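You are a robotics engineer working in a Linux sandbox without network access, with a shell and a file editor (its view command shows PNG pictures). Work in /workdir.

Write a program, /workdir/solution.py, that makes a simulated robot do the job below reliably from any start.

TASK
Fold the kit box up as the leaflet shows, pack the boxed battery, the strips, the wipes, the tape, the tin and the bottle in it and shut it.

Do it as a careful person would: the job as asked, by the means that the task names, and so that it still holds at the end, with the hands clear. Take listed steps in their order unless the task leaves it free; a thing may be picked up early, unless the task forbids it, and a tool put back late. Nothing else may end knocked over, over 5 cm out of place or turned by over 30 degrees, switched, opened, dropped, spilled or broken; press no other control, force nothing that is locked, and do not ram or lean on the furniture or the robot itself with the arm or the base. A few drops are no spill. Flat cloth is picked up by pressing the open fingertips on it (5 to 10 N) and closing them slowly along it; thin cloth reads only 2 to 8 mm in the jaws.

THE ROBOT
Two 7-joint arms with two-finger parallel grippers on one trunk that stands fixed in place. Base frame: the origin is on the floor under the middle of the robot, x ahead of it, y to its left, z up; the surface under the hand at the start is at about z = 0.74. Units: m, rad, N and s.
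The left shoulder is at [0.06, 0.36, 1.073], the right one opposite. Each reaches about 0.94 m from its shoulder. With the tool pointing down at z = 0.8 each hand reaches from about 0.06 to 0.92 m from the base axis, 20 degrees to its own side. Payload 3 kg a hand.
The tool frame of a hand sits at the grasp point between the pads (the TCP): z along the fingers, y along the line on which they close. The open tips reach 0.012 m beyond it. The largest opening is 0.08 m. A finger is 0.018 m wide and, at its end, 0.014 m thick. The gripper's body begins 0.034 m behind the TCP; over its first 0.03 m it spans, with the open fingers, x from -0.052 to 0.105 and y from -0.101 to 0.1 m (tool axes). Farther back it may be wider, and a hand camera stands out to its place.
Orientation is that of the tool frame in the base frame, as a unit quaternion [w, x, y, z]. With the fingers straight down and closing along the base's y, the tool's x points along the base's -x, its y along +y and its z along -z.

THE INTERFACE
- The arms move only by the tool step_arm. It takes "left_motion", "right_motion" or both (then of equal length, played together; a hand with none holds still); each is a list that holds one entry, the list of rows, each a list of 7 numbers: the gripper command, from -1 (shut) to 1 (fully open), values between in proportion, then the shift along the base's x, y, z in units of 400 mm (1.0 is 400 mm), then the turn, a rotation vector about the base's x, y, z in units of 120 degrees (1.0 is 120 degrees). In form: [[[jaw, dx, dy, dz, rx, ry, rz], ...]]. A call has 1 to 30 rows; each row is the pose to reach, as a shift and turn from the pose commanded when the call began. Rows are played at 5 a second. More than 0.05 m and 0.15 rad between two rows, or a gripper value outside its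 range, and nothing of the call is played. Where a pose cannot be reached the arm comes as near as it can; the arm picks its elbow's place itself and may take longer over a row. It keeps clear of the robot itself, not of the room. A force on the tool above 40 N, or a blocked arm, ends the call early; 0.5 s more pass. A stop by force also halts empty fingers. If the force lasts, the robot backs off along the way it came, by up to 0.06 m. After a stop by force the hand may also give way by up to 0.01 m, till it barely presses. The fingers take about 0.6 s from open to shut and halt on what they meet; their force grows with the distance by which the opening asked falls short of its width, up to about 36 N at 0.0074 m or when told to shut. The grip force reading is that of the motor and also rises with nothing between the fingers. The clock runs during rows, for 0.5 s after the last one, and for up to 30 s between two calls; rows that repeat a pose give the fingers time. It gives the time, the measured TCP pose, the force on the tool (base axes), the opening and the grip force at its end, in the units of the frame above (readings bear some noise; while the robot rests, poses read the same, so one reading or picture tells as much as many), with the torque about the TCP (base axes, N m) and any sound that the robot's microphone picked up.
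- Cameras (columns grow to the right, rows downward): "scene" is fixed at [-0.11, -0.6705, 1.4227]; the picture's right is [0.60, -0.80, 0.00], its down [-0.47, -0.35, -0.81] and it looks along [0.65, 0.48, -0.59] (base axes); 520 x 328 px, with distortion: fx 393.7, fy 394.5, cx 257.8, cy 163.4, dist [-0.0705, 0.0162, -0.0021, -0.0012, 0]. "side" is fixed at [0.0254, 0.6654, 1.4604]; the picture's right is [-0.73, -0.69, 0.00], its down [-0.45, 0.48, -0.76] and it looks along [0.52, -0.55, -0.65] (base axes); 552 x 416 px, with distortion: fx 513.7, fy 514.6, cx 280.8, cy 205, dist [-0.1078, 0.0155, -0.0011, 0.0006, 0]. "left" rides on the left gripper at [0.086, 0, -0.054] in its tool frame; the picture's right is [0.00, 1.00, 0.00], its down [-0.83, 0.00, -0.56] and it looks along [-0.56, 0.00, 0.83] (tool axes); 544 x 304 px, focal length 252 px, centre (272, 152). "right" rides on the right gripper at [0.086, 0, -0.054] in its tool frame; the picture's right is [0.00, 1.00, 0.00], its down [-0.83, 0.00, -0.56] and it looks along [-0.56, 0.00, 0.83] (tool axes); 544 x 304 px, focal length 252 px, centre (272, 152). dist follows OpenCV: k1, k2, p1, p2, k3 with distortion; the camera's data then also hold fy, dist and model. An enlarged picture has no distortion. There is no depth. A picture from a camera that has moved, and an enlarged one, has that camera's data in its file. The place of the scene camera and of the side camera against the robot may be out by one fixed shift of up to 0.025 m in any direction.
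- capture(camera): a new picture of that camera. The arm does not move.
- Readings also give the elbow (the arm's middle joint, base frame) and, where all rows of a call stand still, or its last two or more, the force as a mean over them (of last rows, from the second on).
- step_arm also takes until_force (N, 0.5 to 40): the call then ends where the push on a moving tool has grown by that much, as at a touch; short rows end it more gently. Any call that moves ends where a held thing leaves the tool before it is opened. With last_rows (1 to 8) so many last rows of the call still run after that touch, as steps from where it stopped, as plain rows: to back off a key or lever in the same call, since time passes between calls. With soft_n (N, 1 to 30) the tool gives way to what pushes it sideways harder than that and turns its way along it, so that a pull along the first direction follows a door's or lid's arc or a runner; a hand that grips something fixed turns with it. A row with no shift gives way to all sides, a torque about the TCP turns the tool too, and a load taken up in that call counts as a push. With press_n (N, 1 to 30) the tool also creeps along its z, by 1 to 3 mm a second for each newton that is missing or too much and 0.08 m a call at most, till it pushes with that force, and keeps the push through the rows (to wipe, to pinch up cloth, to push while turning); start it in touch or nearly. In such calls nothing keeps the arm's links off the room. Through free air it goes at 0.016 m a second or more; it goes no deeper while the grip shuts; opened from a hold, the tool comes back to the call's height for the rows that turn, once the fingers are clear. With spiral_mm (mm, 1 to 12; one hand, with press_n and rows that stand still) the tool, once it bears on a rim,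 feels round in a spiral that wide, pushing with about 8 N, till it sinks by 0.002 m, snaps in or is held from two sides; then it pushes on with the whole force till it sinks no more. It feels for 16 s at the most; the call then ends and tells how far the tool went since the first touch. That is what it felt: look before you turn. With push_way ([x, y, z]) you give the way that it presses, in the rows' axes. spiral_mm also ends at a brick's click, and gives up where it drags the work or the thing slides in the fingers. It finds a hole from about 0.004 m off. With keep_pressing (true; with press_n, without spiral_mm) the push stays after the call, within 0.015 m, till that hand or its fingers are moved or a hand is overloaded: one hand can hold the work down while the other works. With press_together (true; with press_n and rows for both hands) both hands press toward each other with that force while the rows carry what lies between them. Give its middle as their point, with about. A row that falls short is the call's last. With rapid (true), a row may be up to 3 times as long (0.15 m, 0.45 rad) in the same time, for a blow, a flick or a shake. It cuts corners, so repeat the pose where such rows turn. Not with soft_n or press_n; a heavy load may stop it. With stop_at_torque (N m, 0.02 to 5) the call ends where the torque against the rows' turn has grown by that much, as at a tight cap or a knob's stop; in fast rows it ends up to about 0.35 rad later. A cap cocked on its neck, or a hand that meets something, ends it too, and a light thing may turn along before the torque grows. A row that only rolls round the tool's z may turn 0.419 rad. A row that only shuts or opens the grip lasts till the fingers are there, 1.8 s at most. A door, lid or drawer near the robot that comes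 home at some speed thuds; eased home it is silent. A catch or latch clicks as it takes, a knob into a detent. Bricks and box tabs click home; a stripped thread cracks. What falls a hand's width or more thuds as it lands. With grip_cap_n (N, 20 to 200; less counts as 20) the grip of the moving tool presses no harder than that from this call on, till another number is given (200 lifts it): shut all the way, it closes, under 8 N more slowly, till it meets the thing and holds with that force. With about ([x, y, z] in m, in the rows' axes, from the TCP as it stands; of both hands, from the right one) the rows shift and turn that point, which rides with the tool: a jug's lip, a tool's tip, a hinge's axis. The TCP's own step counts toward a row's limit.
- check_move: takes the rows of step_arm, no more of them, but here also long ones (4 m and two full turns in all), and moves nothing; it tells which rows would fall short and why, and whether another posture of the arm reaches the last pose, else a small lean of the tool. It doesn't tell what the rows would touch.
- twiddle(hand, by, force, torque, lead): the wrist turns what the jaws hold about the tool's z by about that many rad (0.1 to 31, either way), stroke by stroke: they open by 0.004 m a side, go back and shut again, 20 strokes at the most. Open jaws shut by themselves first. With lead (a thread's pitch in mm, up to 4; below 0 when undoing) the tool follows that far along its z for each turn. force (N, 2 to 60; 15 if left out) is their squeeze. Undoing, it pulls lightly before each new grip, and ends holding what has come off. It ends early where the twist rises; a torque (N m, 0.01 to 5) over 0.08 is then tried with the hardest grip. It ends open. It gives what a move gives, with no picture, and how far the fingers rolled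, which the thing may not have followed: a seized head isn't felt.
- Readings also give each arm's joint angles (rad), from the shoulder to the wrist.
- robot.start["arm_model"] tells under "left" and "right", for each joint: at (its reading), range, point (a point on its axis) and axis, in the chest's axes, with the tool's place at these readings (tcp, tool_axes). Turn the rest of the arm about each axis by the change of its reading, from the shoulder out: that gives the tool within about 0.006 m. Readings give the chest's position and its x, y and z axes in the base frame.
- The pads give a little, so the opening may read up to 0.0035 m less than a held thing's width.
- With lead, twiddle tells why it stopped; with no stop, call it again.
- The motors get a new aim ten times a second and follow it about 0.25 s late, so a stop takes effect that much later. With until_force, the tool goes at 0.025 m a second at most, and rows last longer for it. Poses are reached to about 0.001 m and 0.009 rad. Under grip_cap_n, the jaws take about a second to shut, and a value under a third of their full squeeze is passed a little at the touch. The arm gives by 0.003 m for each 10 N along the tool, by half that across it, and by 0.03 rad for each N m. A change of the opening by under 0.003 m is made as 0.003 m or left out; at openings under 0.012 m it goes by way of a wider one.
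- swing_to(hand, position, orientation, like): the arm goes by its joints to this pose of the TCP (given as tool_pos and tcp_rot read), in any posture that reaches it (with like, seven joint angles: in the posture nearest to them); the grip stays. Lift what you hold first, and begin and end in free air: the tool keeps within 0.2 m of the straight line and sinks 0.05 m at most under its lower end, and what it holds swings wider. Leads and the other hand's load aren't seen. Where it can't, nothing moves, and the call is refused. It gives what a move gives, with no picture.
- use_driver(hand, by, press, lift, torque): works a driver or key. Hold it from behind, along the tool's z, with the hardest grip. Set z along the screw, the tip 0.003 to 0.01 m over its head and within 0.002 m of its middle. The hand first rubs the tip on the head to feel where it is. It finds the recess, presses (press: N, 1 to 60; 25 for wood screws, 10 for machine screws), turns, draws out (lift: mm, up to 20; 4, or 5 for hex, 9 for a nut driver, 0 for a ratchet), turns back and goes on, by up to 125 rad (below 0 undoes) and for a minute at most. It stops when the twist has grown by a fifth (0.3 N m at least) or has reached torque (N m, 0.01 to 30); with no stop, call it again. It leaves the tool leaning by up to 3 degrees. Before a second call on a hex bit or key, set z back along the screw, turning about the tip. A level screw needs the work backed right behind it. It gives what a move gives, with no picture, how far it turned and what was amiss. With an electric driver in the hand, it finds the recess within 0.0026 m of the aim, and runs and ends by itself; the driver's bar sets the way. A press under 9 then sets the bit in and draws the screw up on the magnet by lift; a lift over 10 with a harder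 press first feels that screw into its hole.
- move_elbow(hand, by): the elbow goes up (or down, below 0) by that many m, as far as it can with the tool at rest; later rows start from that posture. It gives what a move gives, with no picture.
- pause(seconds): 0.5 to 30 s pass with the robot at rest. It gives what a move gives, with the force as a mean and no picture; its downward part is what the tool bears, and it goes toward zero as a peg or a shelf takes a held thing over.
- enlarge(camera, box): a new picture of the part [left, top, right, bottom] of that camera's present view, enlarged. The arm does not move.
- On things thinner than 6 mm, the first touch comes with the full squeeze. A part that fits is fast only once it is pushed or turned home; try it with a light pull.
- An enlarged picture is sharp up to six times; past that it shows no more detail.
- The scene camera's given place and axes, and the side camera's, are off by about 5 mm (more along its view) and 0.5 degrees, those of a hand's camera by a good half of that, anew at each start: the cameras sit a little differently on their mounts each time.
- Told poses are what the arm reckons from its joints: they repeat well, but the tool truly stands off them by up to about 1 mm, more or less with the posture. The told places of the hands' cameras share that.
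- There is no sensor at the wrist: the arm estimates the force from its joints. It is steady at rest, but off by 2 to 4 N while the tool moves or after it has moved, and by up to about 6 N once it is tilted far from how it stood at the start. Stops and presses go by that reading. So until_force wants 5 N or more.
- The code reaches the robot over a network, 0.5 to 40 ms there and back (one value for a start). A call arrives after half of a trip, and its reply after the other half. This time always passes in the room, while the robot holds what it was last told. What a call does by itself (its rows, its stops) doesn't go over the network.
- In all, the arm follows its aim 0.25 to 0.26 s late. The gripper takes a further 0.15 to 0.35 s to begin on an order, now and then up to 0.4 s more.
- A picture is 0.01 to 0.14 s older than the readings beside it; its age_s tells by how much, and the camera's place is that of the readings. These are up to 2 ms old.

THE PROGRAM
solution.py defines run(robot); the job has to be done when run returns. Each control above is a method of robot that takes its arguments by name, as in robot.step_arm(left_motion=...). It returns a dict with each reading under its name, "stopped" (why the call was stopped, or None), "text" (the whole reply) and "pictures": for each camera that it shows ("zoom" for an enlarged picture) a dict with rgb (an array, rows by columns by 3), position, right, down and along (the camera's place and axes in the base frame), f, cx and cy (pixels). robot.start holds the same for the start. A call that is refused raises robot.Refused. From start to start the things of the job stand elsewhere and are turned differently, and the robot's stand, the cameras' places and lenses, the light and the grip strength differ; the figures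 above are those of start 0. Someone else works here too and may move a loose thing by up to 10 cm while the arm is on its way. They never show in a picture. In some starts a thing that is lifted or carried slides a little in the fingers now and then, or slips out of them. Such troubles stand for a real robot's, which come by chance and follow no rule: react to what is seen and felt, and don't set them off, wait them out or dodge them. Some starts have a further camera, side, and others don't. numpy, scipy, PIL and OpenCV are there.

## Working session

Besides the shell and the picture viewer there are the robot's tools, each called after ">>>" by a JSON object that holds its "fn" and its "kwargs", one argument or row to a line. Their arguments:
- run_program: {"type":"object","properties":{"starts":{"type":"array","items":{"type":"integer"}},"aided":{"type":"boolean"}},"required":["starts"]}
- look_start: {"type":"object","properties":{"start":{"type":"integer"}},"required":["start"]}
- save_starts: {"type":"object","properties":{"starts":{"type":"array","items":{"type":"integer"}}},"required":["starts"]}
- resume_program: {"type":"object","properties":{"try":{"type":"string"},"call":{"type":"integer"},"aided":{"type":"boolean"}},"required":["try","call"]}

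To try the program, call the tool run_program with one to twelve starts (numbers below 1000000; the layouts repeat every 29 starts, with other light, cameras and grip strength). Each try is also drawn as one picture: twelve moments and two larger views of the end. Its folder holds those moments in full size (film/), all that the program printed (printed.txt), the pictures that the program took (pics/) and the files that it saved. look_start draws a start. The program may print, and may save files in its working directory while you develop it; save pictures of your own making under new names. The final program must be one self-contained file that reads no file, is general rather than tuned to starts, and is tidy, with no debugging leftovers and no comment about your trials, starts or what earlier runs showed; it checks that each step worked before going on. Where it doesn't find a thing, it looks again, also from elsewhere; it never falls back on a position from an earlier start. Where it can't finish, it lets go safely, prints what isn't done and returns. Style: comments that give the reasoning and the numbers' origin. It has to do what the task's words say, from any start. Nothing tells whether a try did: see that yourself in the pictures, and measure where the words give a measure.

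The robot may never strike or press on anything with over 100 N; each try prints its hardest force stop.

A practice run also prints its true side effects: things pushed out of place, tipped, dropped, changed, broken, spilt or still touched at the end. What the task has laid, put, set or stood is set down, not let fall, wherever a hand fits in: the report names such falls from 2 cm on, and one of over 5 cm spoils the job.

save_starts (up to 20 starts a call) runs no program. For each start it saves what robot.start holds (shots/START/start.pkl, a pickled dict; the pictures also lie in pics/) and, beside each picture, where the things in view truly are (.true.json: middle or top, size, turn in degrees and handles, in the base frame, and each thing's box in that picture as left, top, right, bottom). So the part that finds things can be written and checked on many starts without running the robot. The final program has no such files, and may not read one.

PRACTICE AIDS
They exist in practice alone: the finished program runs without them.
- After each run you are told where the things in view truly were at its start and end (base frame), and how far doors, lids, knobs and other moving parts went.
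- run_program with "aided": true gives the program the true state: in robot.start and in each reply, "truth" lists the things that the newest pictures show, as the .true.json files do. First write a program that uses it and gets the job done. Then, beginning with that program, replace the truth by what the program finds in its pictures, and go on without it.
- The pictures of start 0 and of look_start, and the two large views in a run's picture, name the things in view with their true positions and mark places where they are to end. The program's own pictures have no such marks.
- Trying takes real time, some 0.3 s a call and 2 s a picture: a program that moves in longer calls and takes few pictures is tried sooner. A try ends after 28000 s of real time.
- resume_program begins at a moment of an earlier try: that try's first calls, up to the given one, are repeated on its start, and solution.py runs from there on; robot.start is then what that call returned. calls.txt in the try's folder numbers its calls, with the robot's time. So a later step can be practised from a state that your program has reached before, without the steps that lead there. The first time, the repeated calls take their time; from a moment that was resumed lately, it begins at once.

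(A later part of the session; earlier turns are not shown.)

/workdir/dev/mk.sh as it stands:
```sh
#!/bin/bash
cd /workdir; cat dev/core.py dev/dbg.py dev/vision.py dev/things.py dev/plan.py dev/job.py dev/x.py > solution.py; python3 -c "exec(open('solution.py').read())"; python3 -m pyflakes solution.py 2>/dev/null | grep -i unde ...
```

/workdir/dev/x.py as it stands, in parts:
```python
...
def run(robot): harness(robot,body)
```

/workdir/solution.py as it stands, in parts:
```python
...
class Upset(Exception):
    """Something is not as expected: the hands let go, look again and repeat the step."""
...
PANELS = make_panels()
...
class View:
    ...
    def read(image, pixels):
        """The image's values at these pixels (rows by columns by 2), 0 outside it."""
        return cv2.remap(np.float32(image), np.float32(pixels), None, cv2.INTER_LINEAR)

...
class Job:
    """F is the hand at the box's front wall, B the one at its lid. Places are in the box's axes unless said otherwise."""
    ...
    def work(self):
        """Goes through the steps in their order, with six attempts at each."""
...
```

```bash
cd /workdir; sed -n 680,995p dev/job.py; cat dev/xd.py dev/xw.py
```

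```text
        if np.linalg.norm(self.arms.aim[hand][0] - goal) > 30:
            self.arms.go({hand: [self.box.pose([p[0], p[1], max(p[2], self.top() + 40)], R), (goal, attitude(180, 12, 0))]})

    def seek(self, name):
        """Looks for an item that isn't where it was: from above the box, then all over the table."""
        for stations in (None, SURVEY[:2], SURVEY[2:] + SURVEY[:1], SECOND_LOOK + SURVEY[:1]):
            if stations is None:
                self.stand_back()
            views = self.look_round(stations) if stations else [self.view(hand) for hand in HANDS]
            if not self.find_items(views, [name], np.inf if stations else 200):
                return
        raise Upset(f'the {name} is not seen')

    def pick(self, name):
        """Looks at the item from just above it, takes it and answers with the grasp."""
        arms, height = self.arms, ITEMS[name][2]
        if name not in self.items:
            self.seek(name)
        for _ in range(5):
            spot = self.items[name]
            grasp = self.choose_grasp(name, spot)
            log('grasp', name, spot.middle.round(), round(spot.yaw), f'cost {grasp.cost:.1f}', grasp.hand, round(bearing(grasp.R[:, 0])), grasp.opening, grasp.plain)  # DEV
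            if grasp.cost > 55:
                raise Upset(f'there is no room to take the {name}')
            hand, R = grasp.hand, grasp.R
            self.park(other(hand))
            self.travel(hand, np.r_[spot.middle[:2], TABLE + 70], R, grasp.opening)
            view = self.view(hand)
            spots = find_item(view, name, spot.middle[2] - height / 2, spot.middle, 130)
            spots = [s for s in spots if s.score > (0.5 if name in self.dropped else 0.62)]
            item_seen(self, name, spots, view)  # DEV
            if not spots:
                self.seek(name)
                continue
            self.items[name] = seen_at = min(spots, key=lambda s: np.linalg.norm(s.middle - spot.middle))
            spin = wrap(seen_at.yaw - spot.yaw, 180)
            if np.linalg.norm(seen_at.middle - spot.middle) > 10 or abs(spin) > 10:
                continue
            R = turn(UP, spin) @ R
            tcp = seen_at.middle + UP * (GRIP_HEIGHT - height / 2 + 9 * abs(R[2, 0])) - R @ TIP
            arms.move(hand, (tcp + UP * 45, R), (tcp + UP * 22, R), step=15)
            if not self.lower(hand, tcp, R):
                raise Upset(f'a finger met something beside the {name}')
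            arms.move(hand, opening=0, grip_cap_n=20)
            show(self, 'gripped', hand)  # DEV
            if not -6 < arms.opening(hand) - grasp.width < 3:
                raise Upset(f'the {name} is not between the fingers')
            self.held[hand] = name
            arms.move(hand, (tcp + UP * 20, R), step=10, carrying=True)
            return grasp._replace(R=R)
        raise Upset(f'the {name} is not seen from close by')

    def lower(self, hand, tcp, R, slack=2.0):
        """Feels down to this pose; answers whether it came within `slack` of it before it met something."""
        for _ in range(3):
            before = self.arms.pose(hand)[0][2]
            if self.arms.move(hand, (tcp, R), step=5, until_force=8, may_stop=True, carrying=hand in self.held):
                return True
            if 'left the tool' in self.arms.last['stopped']:
                raise Upset('it slipped from the fingers')
            if before - self.arms.pose(hand)[0][2] < 1 and self.arms.force(hand)[2] > 8:
                break
        return self.arms.pose(hand)[0][2] - tcp[2] < slack

    def set_down(self, name, grasp, middle, R, spare):
        """Sets the held item down with its middle at this place, and opens the fingers by `spare`."""
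        arms, hand, height = self.arms, grasp.hand, ITEMS[name][2]
        self.travel(hand, np.r_[middle[:2], TABLE + 72], R)
        if middle[2] - height / 2 > TABLE + 1:
            local = self.box.local(middle)
            self.check()
            middle = self.box.point(local)
        tcp = middle + UP * (GRIP_HEIGHT - height / 2 + 9 * abs(R[2, 0])) - R @ TIP
        arms.move(hand, (np.r_[tcp[:2], arms.aim[hand][0][2]], R), carrying=True)
        if not arms.holds(hand):
            raise Upset(f'the {name} slipped from the fingers')
        # An item that has slid in the fingers lands up to 13 mm early. If its place is taken again and again, it goes on
        # top of what lies there: the box has room for two layers.
        if not self.lower(hand, tcp, R, 24 if self.attempt > 2 else 14):
            raise Upset(f'the {name} met something on its way down')
        show(self, 'set', hand)  # DEV
        short = UP * max(arms.pose(hand)[0][2] - tcp[2], 0)
        middle, tcp = middle + short * (short[2] > 14), tcp + short
        arms.move(hand, opening=min(grasp.width + spare, 80))
        del self.held[hand]
        self.dropped.discard(name)
        self.items[name] = Spot(middle, bearing(R[:, 0]) + 90 * (grasp.width != ITEMS[name][1]), 1)
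        arms.move(hand, (tcp + UP * 25, R), step=8)
        arms.go({hand: [(tcp + UP * 75, R)]})

    def put_aside(self, name, goal):
        """To the nearest free place where it is out of the box's way and easy to take again."""
        spot, (length, _, height, _) = self.items[name], ITEMS[name]
        hand = self.choose_grasp(name, spot).hand
        places = block(np.arange(self.edge[0] + 60, 820, 15), np.arange(self.span[1] + 15, self.span[0] - 15, -15), (TABLE + height / 2,))
        places = places[(np.linalg.norm(places[:, :2] - SHOULDERS[hand], axis=1) < REACH) & (self.leaflet.gap(places) > 40)]
        floor = Floor({**self.folds, 'back': 0, 'lid': 0}, [n for n in STEPS if n not in self.done])
        others = np.vstack([self.clutter, *[item_points(n, s) for n, s in self.items.items() if n != name]])
        now, then = np.r_[self.box.origin[:2], goal.yaw + wrap(self.box.yaw - goal.yaw)], np.r_[goal.origin[:2], goal.yaw]
        room = [floor.gap(Frame(*slide_way(now, then, k), goal.mirror).local(places)) - 15 for k in np.linspace(0, 1, 5)]
        room.append(np.linalg.norm(places[:, None, :2] - others[None, :, :2], axis=2).min(1) - 25)
        costs = np.linalg.norm(places - spot.middle, axis=1) / 100 + 2 * np.maximum(length / 2 - np.min(room, 0), 0)
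        best, raised = (55, None, None), {**self.folds, 'back': max(33, self.folds.get('back', 0))}
        for k in np.argsort(costs)[:250]:
            for yaw in ((0,) if name in ROUND else (0, 90)) * bool(costs[k] < best[0] - 0.5):
                cost = costs[k] + self.choose_grasp(name, Spot(places[k], yaw, 1), raised).cost
                best = (cost, k, yaw) if cost < best[0] else best
        _, k, yaw = best
        if k is None:
            self.misses.append(goal.origin)
            raise Upset(f'there is no room to put the {name} aside')
        log('aside', name, places[k], yaw, best[0])  # DEV
        grasp = self.pick(name)
        camera = bearing(self.choose_grasp(name, Spot(places[k], yaw, 1)).R[:, 0])
        camera += (90 if camera % 360 < 180 else -90) * (grasp.width != ITEMS[name][1])
        self.set_down(name, grasp, places[k], turn(UP, camera - bearing(grasp.R[:, 0])) @ grasp.R, 14)

    def in_place(self, name):
        """Within the room that the other items leave it; after three tries, anywhere clear of the wings and the flap will do."""
        spot, (u, v, along) = self.items[name], SLOTS[name]
        if self.attempt > 2:
            return (abs(self.box.local(item_points(name, spot)) - (0, 4, 0)) < (99, 82, 48)).all()
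        askew = abs(wrap(spot.yaw - self.box.yaw - along, 180)) * (name not in ROUND)
        return np.linalg.norm(self.box.local(spot.middle)[:2] - (u, v)) < 8 and askew < 8

    def pack(self, name):
        if name not in self.items:
            self.seek(name)
        # What has fallen into the box is taken up again and set down.
        if self.in_place(name) and (name not in self.dropped or self.attempt > 3):
            return
        grasp = self.choose_grasp(name, self.items[name])
        if grasp.cost > 55 and self.in_tray(name):
            return
        if not grasp.plain:
            self.put_aside(name, self.box)
        grasp = self.pick(name)
        if not grasp.plain:
            raise Upset(f'the {name} has moved to an awkward place')
        u, v, along = SLOTS[name]
        middle = self.box.point([u, v, CARD + ITEMS[name][2] / 2])
        poses = [self.box.pose([u, v, CARD + GRIP_HEIGHT], attitude(camera)) for camera in {along, -along}]
        # Of the two ways round, the hand takes the one that its wrist has room for and that keeps its camera off the lid.
        lid = box_points(self.box, self.folds)
        self.set_down(name, grasp, middle, min(poses, key=lambda pose: abs(wrist_roll(grasp.hand, pose))
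                                               + 140 * (gap_to(lid, pose, hand_blocks(0)[4:]) < 3))[1], 5)
        view = self.view(grasp.hand)
        spots = [s for s in find_item(view, name, self.items[name].middle[2] - ITEMS[name][2] / 2, middle, 20) if s.score > 0.55]
        item_seen(self, name, spots, view)  # DEV
        self.items[name] = spots[0] if spots else self.items[name]
        if not self.in_place(name):
            raise Upset(f'the {name} is not in its place')

    def count_items(self):
        """A last look into the tray. What isn't seen there is sought on the table, and has to be packed again."""
        views = self.inspect()
        for name in ITEMS:
            spots = [s for view in views for s in find_item(view, name, TABLE + CARD, self.items[name].middle, 20) if s.score > 0.4]
            log('count', name, [round(s.score, 2) for s in spots])  # DEV
            if not spots:
                with contextlib.suppress(Upset):
                    self.seek(name)
            if not self.in_tray(name):
                self.done.remove(name)

    # ------------------------------------------------------------ shutting

    def shut(self):
        """B brings the lid over and holds it; F tucks the flap in behind the inner wall and presses the lid home."""
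        arms, F, B = self.arms, self.F, self.B
        R, toe, heel, flap = attitude(-90, 45, -90), TIP - [9, 0, 0], TIP + [9, 0, 0], min(self.folds['flap'], 80)

        def behind(back, w, camera=90, lean=40):
            """A corner of the shut fingers against the back wall, at the height w: turning about it doesn't drag the box."""
            off = 45 * cos(back) + (52 - w) * max(sin(-lean), 0)
            return self.box.pose([0, 90.5 + off, w], attitude(camera, lean, 90), TIP + [-9, 13, 0])

        def tucking(lid, flap, off=0):
            def along(a):
                return np.array([0, cos(a), sin(a)])
            p = [0, 89, 51.5] + 168 * along(90 + lid) + 26 * along(90 + lid + flap) + (1.5 + off) * along(lid + flap)
            return self.box.pose(p, attitude(-90, 25, -90), toe)

        # The wings pass over the ears only while the back wall is upright, so that is pushed up first, by itself.
        back, lid = self.folds['back'], self.folds['lid'] + 4
        way = [self.on_lid(slope - lid, lid, 152, attitude(90, 40, 90), [-9, 0, 0]) for slope in np.arange(max(back + lid - 14, 12), 90, 7)]
        back = max(back - 8, 82 - lid)
        way += [behind(a, max(33, 50 * sin(a) - 8)) for a in np.linspace(back, 90, 8)]
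        p, Q = self.box.unpose(way[0])
        self.hover({F: ((0, -110), R, 0), B: (p + [0, 30, 0], Q, 0)}, max(220, self.top() + 30))
        self.check()
        at = self.box.pose
        # F is a stop before the front wall, or B's push would slide the box.
        self.descend(F, [0, -100, 45], R, toe)
        arms.move(F, at([0, -91, 45], R, toe), step=3)
        self.descend(B, p + [0, 30, 0], Q)
        arms.move(B, *way[:-8], way[-8], step=11)  # DEV
        show(self, 'slid down', B, F)  # DEV
        arms.move(B, *way[-7:], step=11)  # DEV
        #F arms.move(B, *way, step=11)
        show(self, 'upright', B, F)  # DEV
        # B's fingers stay there, as the stop for F's push, while its palm turns over the lid and brings it down.
        arms.move(B, *[behind(90, 42, 90 - 15 * k, 40 - 2 * k) for k in range(7)], twist=4)
        show(self, 'turned', B, F)  # DEV
        arms.move(B, *[behind(90, w, 0, lean) for w, lean in ((42, 20), (39, 10), (36, -4))], twist=3, step=3)
        show(self, 'palm', B, F)  # DEV
        arms.move(F, at([0, -115, 48], R, toe), tucking(72, flap, 30), step=15)
        arms.move(F, tucking(72, flap, 5), step=8)
        arms.move(F, *[tucking(*state) for state in ((72, flap), (72, max(flap, 85)), (72, 95), (73, 106), (75, 106), (77.5, 104))], step=2)
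        show(self, 'tucked', F, B)  # DEV
        arms.move(B, behind(90, 36, 0, -12.5), twist=2)
        show(self, 'follow', B, F)  # DEV
        p, Q = self.tip(F)
        arms.move(F, at(p + [0, -20, 4], Q), step=5)
        Q = attitude(-90, 33, -90)
        arms.move(F, at(p + [0, -20, 45], Q), at([0, -62, 98], Q, heel), step=15)
        show(self, 'off flap', F, B)  # DEV
        arms.move(F, *[at([0, -66, h], Q, heel) for h in (80, 52)], step=2.5)
        show(self, 'pressed', F, B)  # DEV
        arms.pause(5)
        p, R = self.tip(B)
        arms.move(B, at(p + [0, 8, 45], R), at(p + [0, 80, 100], R), step=20)
        arms.move(F, at([0, -66, 62], Q, heel), step=3)
        self.folds.update(GUESSES['lid'][0])
        self.stand_back()
        arms.pause(5)
        if not self.is_shut():
            raise Upset('the lid has not stayed shut')

    def is_shut(self):
        slope, likeness = lid_slope(self.inspect(*GUESSES['lid']), self.box)
        log('lid slope', slope, round(likeness, 2))  # DEV
        return likeness > 0.8 and slope > 178

    # ------------------------------------------------------------ the whole

    def let_go(self):
        """Sets down what a hand still holds and takes both hands clear."""
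        arms = self.arms
        for hand in HANDS:
            arms.aim[hand] = arms.pose(hand)
            name = self.held.get(hand)
            if name and arms.holds(hand):
                p, R = self.items[name].middle + UP * (GRIP_HEIGHT - ITEMS[name][2] / 2), arms.pose(hand)[1]
                self.travel(hand, np.r_[p[:2], TABLE + 72], R)
                self.lower(hand, p + UP * 9 * abs(R[2, 0]) - R @ TIP, R)
            elif name:
                del self.items[name]
                self.dropped.add(name)
            if arms.jaw[hand] < arms.opening(hand) - 0.7:
                arms.move(hand, opening=min(arms.opening(hand) + (10 if name else 30), 80), may_stop=True)
            self.held.pop(hand, None)
        # The arm that reaches farther lies over the other one, so it rises first.
        for hand in sorted(HANDS, key=lambda h: -arms.pose(h)[0][0]):
            # A wrist at the end of its range rolls back on the way, or it could follow no move at all.
            (p, R), back = arms.pose(hand), np.clip(arms.rolled(hand), -138, 138) - arms.rolled(hand)
            with contextlib.suppress(Upset):
                arms.move(hand, *[(p + UP * 30 * k, turn(UP, back * k) @ R) for k in (1 / 3, 1)], step=8, free=True, may_stop=True)

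    def step(self, name):
        """Does one step. After an upset, it first looks at what has come of the last attempt."""
        if name == 'survey':
            return self.survey()
        if self.attempt and name == 'lid' and self.is_shut():
            return
        if self.attempt and name in PANELS and name not in GUESSES:
            self.measure(name)
        elif self.attempt and name != 'lid':
            self.inspect(*GUESSES.get(name, ()))
        if name not in ITEMS or name == 'battery' or self.attempt:
            self.make_room()
        if name in ITEMS:
            self.pack(name)
        elif name.endswith(('side', 'ear', 'wing')):
            {'side': self.fold_side, 'ear': self.fold_ear, 'wing': self.fold_wing}[name.split()[-1]](name)
        else:
            {'front': self.fold_front, 'flap': self.fold_flap, 'back': self.fold_back, 'count': self.count_items, 'lid': self.shut}[name]()

    def work(self):
        """Goes through the steps in their order, with six attempts at each."""
        attempts = collections.Counter()
        while len(self.done) < len(STEPS):
            name = next(name for name in STEPS if name not in self.done)
            self.attempt = attempts[name]
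            attempts[name] += 1
            try:
                log(f'==== {name} #{self.robot.n} t={self.arms.last["clock"]:.0f}')  # DEV
                if self.attempt:
                    self.let_go()
                self.step(name)
                self.done.append(name)
                self.misses, self.arms.cramped = [], 0
            except (Upset, self.robot.Refused, ValueError) as why:
                log('!!!! UPSET', repr(why)[:110], [f.name for f in traceback.extract_tb(why.__traceback__)[2:]])  # DEV
                if 'out of reach' in str(why) and name in PANELS:
                    self.misses.append(self.box.origin)
                if self.attempt >= 5:
                    return self.give_up(why)

    def give_up(self, why):
        with contextlib.suppress(Upset, self.robot.Refused):
            self.let_go()
        with contextlib.suppress(Upset, self.robot.Refused):
            self.arms.go({hand: [(np.r_[p[:2], max(p[2], TABLE + 260)], R)] for hand, (p, R) in self.arms.aim.items()})
        print(f'Stopped because {why}. Not done:', ', '.join(name for name in STEPS if name not in self.done))


STEPS = ('survey', 'near side', 'far side', 'near front ear', 'far front ear', 'near back ear', 'far back ear', 'front', 'flap',
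         'near wing', 'far wing', 'back', *ITEMS, 'count', 'lid')
GUESSES = {'front': [dict(front=a, top=b, inner=c) for a, b, c in ((89.5, 88, 92), (78, 35, 60), (52, 52, 45), (50, 25, 5), (22, 22, 18), (20, 5, 0), (6, 4, 0))],
           'back': [dict(back=a, lid=b) for a, b in ((30, 3), (45, 3), (14, 22), (15, 0), (0, 0))],
           'lid': (dict(back=88, lid=92, flap=88), dict(back=75, lid=57, flap=70), dict(back=60, lid=30), dict(back=30, lid=3))}
def lies(j,name):
    for cam in ('scene','side','left','right'):
        try: j.robot.capture(camera=cam)
        except Exception: continue
        x=[x for x in things(j.robot.reply) if x['name']==('boxed battery' if name=='battery' else name)]
        if x: return log('  LIES',name,j.box.local(np.array(x[0]['centre'])*1000).round().tolist(),'tilt',x[0]['tilt'],'yaw',round(wrap(x[0]['yaw']-j.box.yaw)))
    log('  LIES',name,'unseen')
def body(j):
    rng=np.random.default_rng(int(j.robot.start['left_tool_pos'][0]*1e4+abs(j.robot.start['right_tool_pos'][1])*1e4))
    todo=set(ITEMS); play=j.arms.play
    def play2(routes,may_stop=False,carrying=False,**o):
        hand=next(iter(routes)); name=j.held.get(hand)
        if carrying and name in todo and name==next(n for n in STEPS if n not in j.done) and len(routes[hand])>8:
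            todo.discard(name); rows=routes[hand]; k=int(rng.integers(2,len(rows)-3))
            play({hand:rows[:k]+[(p,R,min(80,j.arms.opening(hand)+12)) for p,R,_ in rows[k:k+4]]},True)
            j.arms.pause(1)
            log('  DROP',name,f'{k}/{len(rows)}',j.box.unpose(rows[k][:2])[0].round().tolist()); lies(j,name)
            raise Upset('forced drop')
        return play(routes,may_stop,carrying,**o)
    j.arms.play=play2; PROBE[0]=False; failed=False
    while len(j.done)<len(STEPS):
        j.work()
        if len(j.done)<len(STEPS):
            name=next(n for n in STEPS if n not in j.done); log('FAILED',name); j.done.append(name)
            if name not in ITEMS or name=='bottle': break
            lies(j,name); j.done+=[n for n in('count','lid') if n not in j.done]
def run(robot): harness(robot,body)
def body(j):
    j.work()
def run(robot): harness(robot,body)
```

```bash
cd /workdir; cat dev/dbg.py; cat dev/mock.py; cat dev/tl.py; cat dev/sv.py; cat dev/lg.sh; cat dev/p.py
```

```text
import pickle, copy, time, traceback
from PIL import Image
def log(*a):
    with open('log.txt','a') as f: print(*a,file=f)
SH={'lid flap':'flap','right lid wing':'Rwing','left lid wing':'Lwing','lid':'lid','left front ear':'LFe','right front ear':'RFe','left back ear':'LBe','right back ear':'RBe','back wall':'back','left side':'Ls','right side':'Rs','front wall':'front','wall top':'top','inner wall':'inner'}
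def things(r):
    t=r.get('truth') or []
    return t['things'] if isinstance(t,dict) else t
def tr(r):
    o={}
    for x in things(r):
        n=x['name']
        if n=='kit box': o['box']=(x['centre'],x['yaw'],x['tilt'])
        elif 'now' in x and n.startswith('kit box'): o[SH[n[8:]]]=x['now']
    return o
def freeze(v):
    if isinstance(v,(Frame,Leaflet)): return ('@obj',type(v).__name__,copy.deepcopy(v.__dict__))
    if isinstance(v,Spot): return ('@spot',tuple(v))
    if isinstance(v,dict): return {k:freeze(x) for k,x in v.items()}
    return v if isinstance(v,np.ndarray) and v.size>100 else copy.deepcopy(v)
def thaw(v):
    if isinstance(v,tuple) and v and isinstance(v[0],str) and v[0]=='@obj':
        o=object.__new__(globals()[v[1]]); o.__dict__.update(v[2]); return o
    if isinstance(v,tuple) and v and isinstance(v[0],str) and v[0]=='@spot': return Spot(*v[1])
    if isinstance(v,dict): return {k:thaw(x) for k,x in v.items()}
    return copy.deepcopy(v)
class Spy:
    """counts calls, keeps the newest reply and the program state before each call"""
    def __init__(s,robot,n0=0,states=None):
        s._r=robot; s.n=n0; s.start=robot.start; s.Refused=robot.Refused; s.reply=robot.start; s.states=states or {}; s.job=None; s.known={}; s.pics=[]
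    def mark(s):
        if s.job is not None:
            a=s.job.arms
            s.states[s.n]=dict(arms=copy.deepcopy(dict(aim=a.aim,jaw=a.jaw,unsure=a.unsure,clicks=a.clicks,cramped=a.cramped,last={k:v for k,v in a.last.items() if k not in('pictures','arm_model','truth')})),job=freeze({k:v for k,v in s.job.__dict__.items() if k not in('arms','robot')}))
    def __getattr__(s,name):
        f=getattr(s._r,name)
        def call(**kw):
            s.mark(); r=f(**kw); s.n+=1
            if name=='check_move': return r
            s.reply=r
            s.known.update({x['name']:dict(x,n=s.n) for x in things(r)})
            if r.get('stopped') and 'as much as was asked' not in r['stopped']: log(f'   #{s.n} STOP',r['stopped'][:160])
            for l in r.get('text','').split('\n'):
                if any(w in l.lower() for w in('sound','heard','short','click','thud','out of reach')): log(f'   #{s.n} {l[:220]}')
            return r
        return call
    def dump(s):
        s.mark(); pickle.dump(s.states,open('states.pkl','wb')); pickle.dump(s.pics,open('views.pkl','wb'))
def keep(job,picture,hand):
    spy=job.robot
    spy.pics.append(dict(n=spy.n,picture=dict(picture,rgb=np.array(picture['rgb'],np.uint8)),hand=hand,reading={k:v for k,v in job.arms.last.items() if k not in('pictures','arm_model','truth')},truth=things(spy.reply),mount=job.mounts[hand].copy(),folds=dict(job.folds),box=freeze(getattr(job,'box',None))))
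LAST={}
def show(job,tag,*hands):
    a=job.arms; spy=a.robot; t=tr(spy.reply); s=f"#{spy.n} {tag}: t={a.last['clock']:.0f} "
    for h in hands:
        p,R=job.box.unpose(a.pose(h)); F=job.box.axes.T@a.force(h)
        s+=f"{h[0]}({p[0]:.1f},{p[1]:.1f},{p[2]:.1f}) F({F[0]:.0f},{F[1]:.0f},{F[2]:.0f}) op{a.opening(h):.1f} "
    bx=t.pop('box',None)
    if bx:
        d=job.box.local(np.array(bx[0])*1000); e=wrap(bx[1]-job.box.yaw)
        if np.hypot(*d[:2])>1.5 or abs(e)>1 or bx[2]: s+=f"off({d[0]:.0f},{d[1]:.0f},{e:.0f}d,tilt{bx[2]}) "
    s+=' '.join(f'{k}={v:.0f}' for k,v in t.items() if abs(v-LAST.get(k,0))>1.5); LAST.update({k:v for k,v in t.items() if abs(v-LAST.get(k,0))>1.5})
    log(s+probe(job))
PROBE=[True]
def probe(job):
    a=job.arms; pl,pr=a.aim['left'][0],a.aim['right'][0]; d=(pr-pl)*[1,1,0]; out=''
    if not PROBE[0] or np.linalg.norm(d)>330: return ''
    ax=job.box.axes
    for nm,e in (('u',ax[:,0]),('v',ax[:,1])):
        if abs(e@d)<40: continue
        e=e*np.sign(e@d)
        rows=[[float(np.clip(a.jaw['left']/40-1,-1,1)),*[float(x) for x in e*3*k/400],0,0,0] for k in range(1,11)]
        try: t=job.robot.check_move(left_motion=[rows])['text']
        except Exception as x: return ' probe? '+repr(x)[:80]
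        m=re.search(r'row (\d+)[^;]*other arm',t)
        if m: out+=f' MARGIN {nm}<{3*int(m.group(1))}'
    return out
def true_frame(r):
    """box pose from the truth, yaw refined with the pivots of parts hinged on the floor"""
    T={x['name']:x for x in things(r)}; b=T['kit box']; c=np.array(b['centre'][:2])*1000; yaw=b['yaw']
    P={'left side':(-106.5,0),'right side':(106.5,0),'front wall':(0,-89),'back wall':(0,89)}
    num=0; den=1/0.29**2
    for n,q in P.items():
        x=T.get('kit box '+n)
        if x:
            d=np.array(x['pivot'][:2])*1000-c; e=(np.degrees(np.arctan2(d[1],d[0])-np.arctan2(q[1],q[0]))-yaw+180)%360-180
            w=(np.hypot(*q)*np.pi/180/0.41)**2; num+=w*e; den+=w
    yaw+=num/den
    return Frame(c[0],c[1],yaw,mirror=abs((yaw+180)%360-180)<90)
def true_folds(ts,mirror):
    o={}
    for x in ts:
        if 'now' in x and x['name'].startswith('kit box'):
            n=x['name'][8:].replace('lid ','').replace('wall top','top').replace(' wall','')
            o[n.replace('right','far' if mirror else 'near').replace('left','near' if mirror else 'far')]=x['now']
    return o
def seen(job,tag,fit,views):
    spy=job.robot; s=f"#{spy.n} {tag} share {fit.share:.2f} +-{fit.unsure:.1f} moved {np.round(job.box.local(fit.place.origin)[:2],1).tolist()},{wrap(fit.place.yaw-job.box.yaw):.1f}"
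    ts=[x for x in spy.known.values() if x['n']>spy.n-len(views)]; tf=true_folds(ts,job.box.mirror)
    if any(x['name']=='kit box' for x in ts):
        T=true_frame({'truth':ts}); s+=f" err {np.round(T.local(fit.place.origin)[:2],1).tolist()},{wrap(fit.place.yaw-T.yaw):.1f}"
    if tag=='inspect': s+=' '+' '.join(f"{k}={v:.0f}"+(f"/{tf[k]:.0f}" if k in tf else '') for k,v in fit.folds.items() if abs(v-job.folds.get(k,0))>1.5 or abs(v-tf.get(k,v))>3)
    log(s)
def item_seen(job,name,spots,view):
    x=job.robot.known.get('boxed battery' if name=='battery' else name)
    log('  seen',name,[(round(s.score,2),np.round(s.middle-np.array(x['centre'])*1000,1).tolist() if x else s.middle.round().tolist(),round(wrap(s.yaw-x['yaw'],180)) if x and name not in ROUND else 0) for s in spots],(job.box.local(np.array(x['centre'])*1000).round().tolist(),x['tilt']) if x else '')
def sheet(ims,name,cols=3):
    ims=list(ims)
    if not ims: return
    while len(ims)%cols and len(ims)>cols: ims.append(ims[0]*0)
    Image.fromarray(np.vstack([np.hstack(ims[i:i+cols]) for i in range(0,len(ims),cols)])).save(name)
def harness(robot,body,resume=None):
    n0,states=0,None
    if resume:
        states={k:v for k,v in pickle.load(open(f'/workdir/runs/{resume[0]}/states.pkl','rb')).items() if k<=resume[1]}; n0=resume[1]
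    spy=Spy(robot,n0,states)
    if resume: spy.start={**states[n0]['arms']['last'],**robot.start}
    job=Job(spy)
    if resume:
        st=copy.deepcopy(states[n0]); a=job.arms; a.aim,a.jaw,a.unsure,a.clicks=[st['arms'][k] for k in('aim','jaw','unsure','clicks')]; job.__dict__.update(thaw(st['job']))
    spy.job=job
    try: body(job)
    except Exception: log(traceback.format_exc())
    finally: spy.dump()
def zoom(job,name,centre,half=110,cam='scene'):
    pic=job.robot.capture(camera=cam)['pictures'][cam]
    q=np.column_stack([pic[k] for k in('right','down','along')]).T@(job.box.point(centre)-np.array(pic['position'])*1000)
    x,y=pic['cx']+pic['f']*q[0]/q[2],pic['cy']+pic['f']*q[1]/q[2]; h=half*pic['f']/q[2]
    z=job.robot.enlarge(camera=cam,box=[int(x-1.3*h),int(y-h),int(x+1.3*h),int(y+h)])['pictures']['zoom']
    Image.fromarray(np.uint8(z['rgb'])).save(name+'.png')
def allangles(job):
    log('    ',{SH[n[8:]]:(x['now'],x['n']) for n,x in job.robot.known.items() if 'now' in x and n.startswith('kit box') and x['n']>=job.robot.n-2})
def peek(job,name=None):
    for cam in ('scene','side','left','right'):
        try: job.robot.capture(camera=cam)
        except Exception: continue
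        t=tr(job.robot.reply)
        if 'lid' in t: break
    log('     peek',cam,{k:v for k,v in t.items() if k in('lid','back','flap','Lwing','Rwing')})
    if name: zoom(job,name,[0,0,50],130)
"""offline smoke test: kinematic robot, faked vision"""
import sys,os
os.chdir('/workdir/tmp')
src=open('/workdir/solution.py').read(); exec(compile(src,'solution.py','exec'))
LAY=pickle.load(open('/workdir/tmp/lay.pkl','rb'))
class Mock:
    class Refused(Exception): pass
    def __init__(s):
        s.P={'left':[np.array([651.,215,1034]),attitude(180),80.],'right':[np.array([489.,-343,1034]),attitude(180),80.]}; s.t=0; s.start=s.r(); s.worst=0
    def r(s,text=''):
        o=dict(clock=s.t,stopped=None,text=text,pictures={'left':0,'right':0})
        for h,(p,R,g) in s.P.items():
            q=Rotation.from_matrix(R).as_quat(); o.update({h+'_tool_pos':list(p/1000),h+'_tcp_rot':[q[3],*q[:3]],h+'_opening':g/1000,h+'_finger_force':16,h+'_wrist_force':list(-J.holding*(p[2]<762)) if 'J' in globals() else [0,0,0],h+'_ft_torque':[0,0,0],h+'_joint angles':[0]*6+[(wrist_roll(h,(p,R))*(1 if h=='left' else -1)-45)*DEG]})
        return o
    def step_arm(s,**k):
        rec={}
        for h in HANDS:
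            if h+'_motion' not in k: continue
            rec[h]=[]
            rows=np.array(k[h+'_motion'][0]); assert 1<=len(rows)<=30 and abs(rows).max()<=1,rows
            p0,R0,_=s.P[h]; pp,RR=p0,R0
            for row in rows:
                p,R=p0+row[1:4]*400,Rotation.from_rotvec(row[4:]*120*DEG).as_matrix()@R0
                if np.linalg.norm(p-pp)>50 or Rotation.from_matrix(R@RR.T).magnitude()>0.15+0.269*(abs(R[:,2]@RR[:,2])>0.99999): raise AssertionError(('row too long',np.linalg.norm(p-pp),Rotation.from_matrix(R@RR.T).magnitude()))
                pp,RR=p,R; rec[h].append((p,R))
                if 'until_force' in k and k['until_force']==7 and False: break
            g=(row[0]+1)*40
            if g<1 and 'grip_cap_n' in k:
                near=[n for n,sp in J.items.items() if np.linalg.norm(sp.middle-p)<25]
                g=ITEMS[near[0]][int(abs(wrap(bearing(R[:,0])-J.items[near[0]].yaw,180))<45)] if near else 2.6
            elif g<1 and s.P[h][2]>1 and J.held.get(h) or g<1 and 2<s.P[h][2]<3: g=s.P[h][2]
            s.P[h]=[p+UP*(2.9 if k.get('until_force')==7 else 0),R,g]; n=len(rows)
        s.t+=0.5+0.2*n
        for i in range(n): TRACK.append((J.done[-1] if J.done else '',{h:rec[h][i] if h in rec else (s.P[h][0],s.P[h][1]) for h in HANDS}))
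        return s.r('heard: click, click')
    def pause(s,seconds): s.t+=seconds; return s.r()
    def capture(s,camera): return s.r()
Job.view=lambda s,h:None
def fit_box(views,place,folds,slack,*a,**k): return Fit(place,dict(folds),1,0.3,0 if 0 not in [folds.get(n,1) for n in slack if slack[n]>5] else 9)
def seen(*a): pass
def lid_slope(*a): return 180,1
def item_seen(*a): pass
def find_clutter(*a): return np.empty((0,3))
def find_item(view,name,level,near=None,*a,**k): return [Spot(np.array(near),J.items[name].yaw,0.9)]
def log(*a):
    t=' '.join(map(str,a))
    if '!!!!' in t or 'Traceback' in t or '-v' in sys.argv and t[0]!='#': print(t)
for s in [int(a) for a in sys.argv[1:] if a[0]!='-']:
    o,yaw,c,a,edge,items=LAY[s]; f=c-heading(a)[:2]*96.5
    search_box=lambda *a:Frame(*o[:2],yaw)
    find_table_edge=lambda *_:edge
    find_leaflet=lambda *_:Leaflet(f-heading(a+90)[:2]*224,f+heading(a+90)[:2]*224,740)
    agree=lambda views,name,*_:J.items.get(name) or Spot(*items.get(name,(np.array([600.,450,749]),0,1)))
    TRACK=[]; R=Mock(); spy=Spy(R); J=Job(spy); t0=time.time()
    J.work(); print(s,'done',len(J.done),'of',len(STEPS),'t=%.0f'%R.t,'calls',spy.n,'cpu %.0f'%(time.time()-t0))
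    pickle.dump(TRACK,open(f'/workdir/tmp/track{s}.pkl','wb'))
import sys,time,glob,re
for f in ('core','dbg','vision','things','plan','job'): exec(open(f'/workdir/dev/{f}.py').read())
def draw(view,place,folds,k=2):
    im=cv2.resize(np.uint8(np.clip(view.rgb*110,0,255)),None,fx=k,fy=k,interpolation=cv2.INTER_CUBIC)
    fr=cv2.resize(view.free.astype('u1'),None,fx=k,fy=k)==0; im[fr]=im[fr]*[.7,.7,1]
    m=outline_matches(view,place,folds,4); r=misses(view,m,unfold(place,folds))
    for e,n,d in zip(m['edge'],m['normal'],r):
        p=(e+n*d+.5)*k-.5; cv2.circle(im,tuple(np.int32(p*8)),10,(0,255,0) if abs(d)<1 else (255,0,0),-1,cv2.LINE_AA,3)
    return im
def recs(run,s):
    v=pickle.load(open(glob.glob(f'/workdir/runs/{run}_start{s}*')[0]+'/views.pkl','rb'))
    for x in v: x['view']=View(x['picture'],x['hand'],x['mount'],robot_parts(x['reading'])); x['box']=thaw(x['box'])
    return v
def cases(run,s):
    """inspect calls: (n, step, views, box, folds before, truth)"""
    v={x['n']:x for x in recs(run,s)}; step=None; out=[]
    for l in open(glob.glob(f'/workdir/runs/{run}_start{s}*')[0]+'/log.txt'):
        m=re.match(r'==== (.*) #',l)
        if m: step=m.group(1)
        m=re.match(r'#(\d+) inspect',l)
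        if m and int(m.group(1))-1 in v and (not out or out[-1][0]!=int(m.group(1))):
            n=int(m.group(1)); a,b=v[n-1],v[n]
            out.append((n,step,[a['view'],b['view']],a['box'],a['folds'],true_folds(a['truth']+b['truth'],a['box'].mirror)))
    return out
# sv.py RUN START n... -> /tmp/a.png
import sys,pickle,glob,numpy as np
from PIL import Image
V=pickle.load(open(glob.glob(f'/workdir/runs/{sys.argv[1]}_start{sys.argv[2]}*')[0]+'/views.pkl','rb'))
ns=[int(a) for a in sys.argv[3:]]
if not ns: print([(v['n'],v['hand'][0]) for v in V]); sys.exit()
ims=[Image.fromarray(v['picture']['rgb']).resize((748,418),Image.LANCZOS) for v in V if v['n'] in ns]
W=Image.new('RGB',(748*min(2,len(ims)),418*((len(ims)+1)//2)))
for i,im in enumerate(ims): W.paste(im,(748*(i%2),418*(i//2)))
W.save('/tmp/a.png')
#!/bin/bash
# lg.sh RUN START [from-pattern]
f=$(ls -d /workdir/runs/$1_start$2*|head -1)/log.txt
grep -v '^ *[~^]*$' $f | grep -v '^  File\|^    \|^Traceback' | { if [ -n "$3" ]; then sed -n "/$3/,\$p"; else cat; fi; } | grep -v '^survey\|^ *[0-9-].*])' | cut -c1-190
grep -A1 '^  File' $f | tail -5 | grep '^  File' | sed 's/.*line //' | tr '\n' ' '; echo
"""patch tool: stdin holds blocks  @@ file / old / == / new ;  old may be 'A ... B' (from line A up to, not including, line B) via a line '...' """
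import sys,re
files={}
txt=sys.stdin.read(); open('/tmp/last.patch','w').write(txt)
for blk in re.split(r'^@@ ',txt,flags=re.M)[1:]:
    name,rest=blk.split('\n',1); old,new=re.split(r'^==\n',rest,maxsplit=1,flags=re.M)
    f='/workdir/dev/'+name.strip()+'.py'; s=files.get(f) or open(f).read()
    if '\n...\n' in old:
        a,b=old.split('\n...\n'); b=b.rstrip('\n')
        assert s.count(a)==1,(s.count(a),a); i=s.index(a); j=s.index(b,i+len(a)); s=s[:i]+new+s[j:]
    else:
        if s.count(old)!=1: old,new=old.rstrip('\n'),new.rstrip('\n')
        assert s.count(old)==1,(s.count(old),old); s=s.replace(old,new)
    files[f]=s
for f,s in files.items(): open(f,'w').write(s)
```

```bash
cd /workdir; grep -l "slipped from the fingers\|left the tool" runs/*/log.txt | wc -l; grep -H "UPSET.*\(left the tool\|it slipped\|slipped from\)" runs/0[5-8]*/log.txt | grep -v "ear" | cut -c1-220 | head -20
```

```text
43
runs/068_start94/log.txt:!!!! UPSET Upset('stopped in row 4 (right hand): the held thing left the tool; the commanded pose is now the measured one ['pack', 'set_down', 'travel', 'go', 'play']
runs/074_start302/log.txt:!!!! UPSET Upset('stopped in row 5 (left hand): the held thing left the tool; the commanded pose is now the measured one' ['pack', 'set_down', 'travel', 'go', 'play']
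runs/074_start302/log.txt:!!!! UPSET Upset('stopped in row 13 (right hand): the held thing left the tool; the commanded pose is now the measured on ['pack', 'set_down', 'travel', 'go', 'play']
runs/075_start303/log.txt:!!!! UPSET Upset('stopped in row 2 (right hand): the held thing left the tool; the commanded pose is now the measured one ['pack', 'pick', 'move', 'play']
runs/081_start380/log.txt:!!!! UPSET Upset('stopped in row 2 (right hand): the held thing left the tool; the commanded pose is now the measured one ['pack', 'pick', 'move', 'play2', 'play']
runs/081_start392/log.txt:!!!! UPSET Upset('stopped in row 5 (right hand): the held thing left the tool; the commanded pose is now the measured one ['pack', 'set_down', 'travel', 'go', 'play2', 'play']
runs/081_start395/log.txt:!!!! UPSET Upset('stopped in row 2 (left hand): the held thing left the tool; the commanded pose is now the measured one' ['pack', 'pick', 'move', 'play2', 'play']
```

```bash
cd /workdir; cat > dev/head.py <<'E'
"""Folds the kit box as the leaflet shows, packs the six items in it and shuts the lid.

Lengths are in mm, angles in degrees, forces in N. All that is looked for is found with the two hand cameras.
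"""
E
cat > dev/final.py <<'E'
"""builds the clean solution.py"""
import re
s=open('/workdir/dev/head.py').read()
for f in ('core','vision','things','plan','job'):
    for l in open(f'/workdir/dev/{f}.py'):
        if l.rstrip().endswith('# DEV'): continue
        s+=re.sub(r'^(\s*)#F ',r'\1',l)
s=s.rstrip('\n')+'\n\n\ndef run(robot):\n    Job(robot).work()\n'
assert not re.search(r'\b(log|show|seen|keep|item_seen|peek|zoom)\(',s) and 'DEV' not in s
open('/workdir/solution.py','w').write(s)
exec(compile(s,'solution.py','exec'),{})
print(len(s.splitlines()),'lines; longest',max(map(len,s.splitlines())))
E
python3 dev/p.py <<'E'
@@ job
                if 'out of reach' in str(why) and name in PANELS:
==
                #F print(f'{name}, attempt {self.attempt + 1}: {why}')
                if 'out of reach' in str(why) and name in PANELS:
@@ job
        if self.leaflet is None:
            raise Upset('the leaflet is not seen')
==
        if self.edge is None or self.leaflet is None:
            raise Upset("the table's edge or the leaflet is not seen")
E
cp dev/xw.py dev/x.py; bash dev/mk.sh; python3 dev/mock.py 0 4; python3 dev/final.py; python3 -m pyflakes solution.py
```

```text
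07:02:01
0 done 20 of 20 t=828 calls 400 cpu 9
4 done 20 of 20 t=824 calls 398 cpu 8
1757 lines; longest 162
python3.13: No module named pyflakes
```

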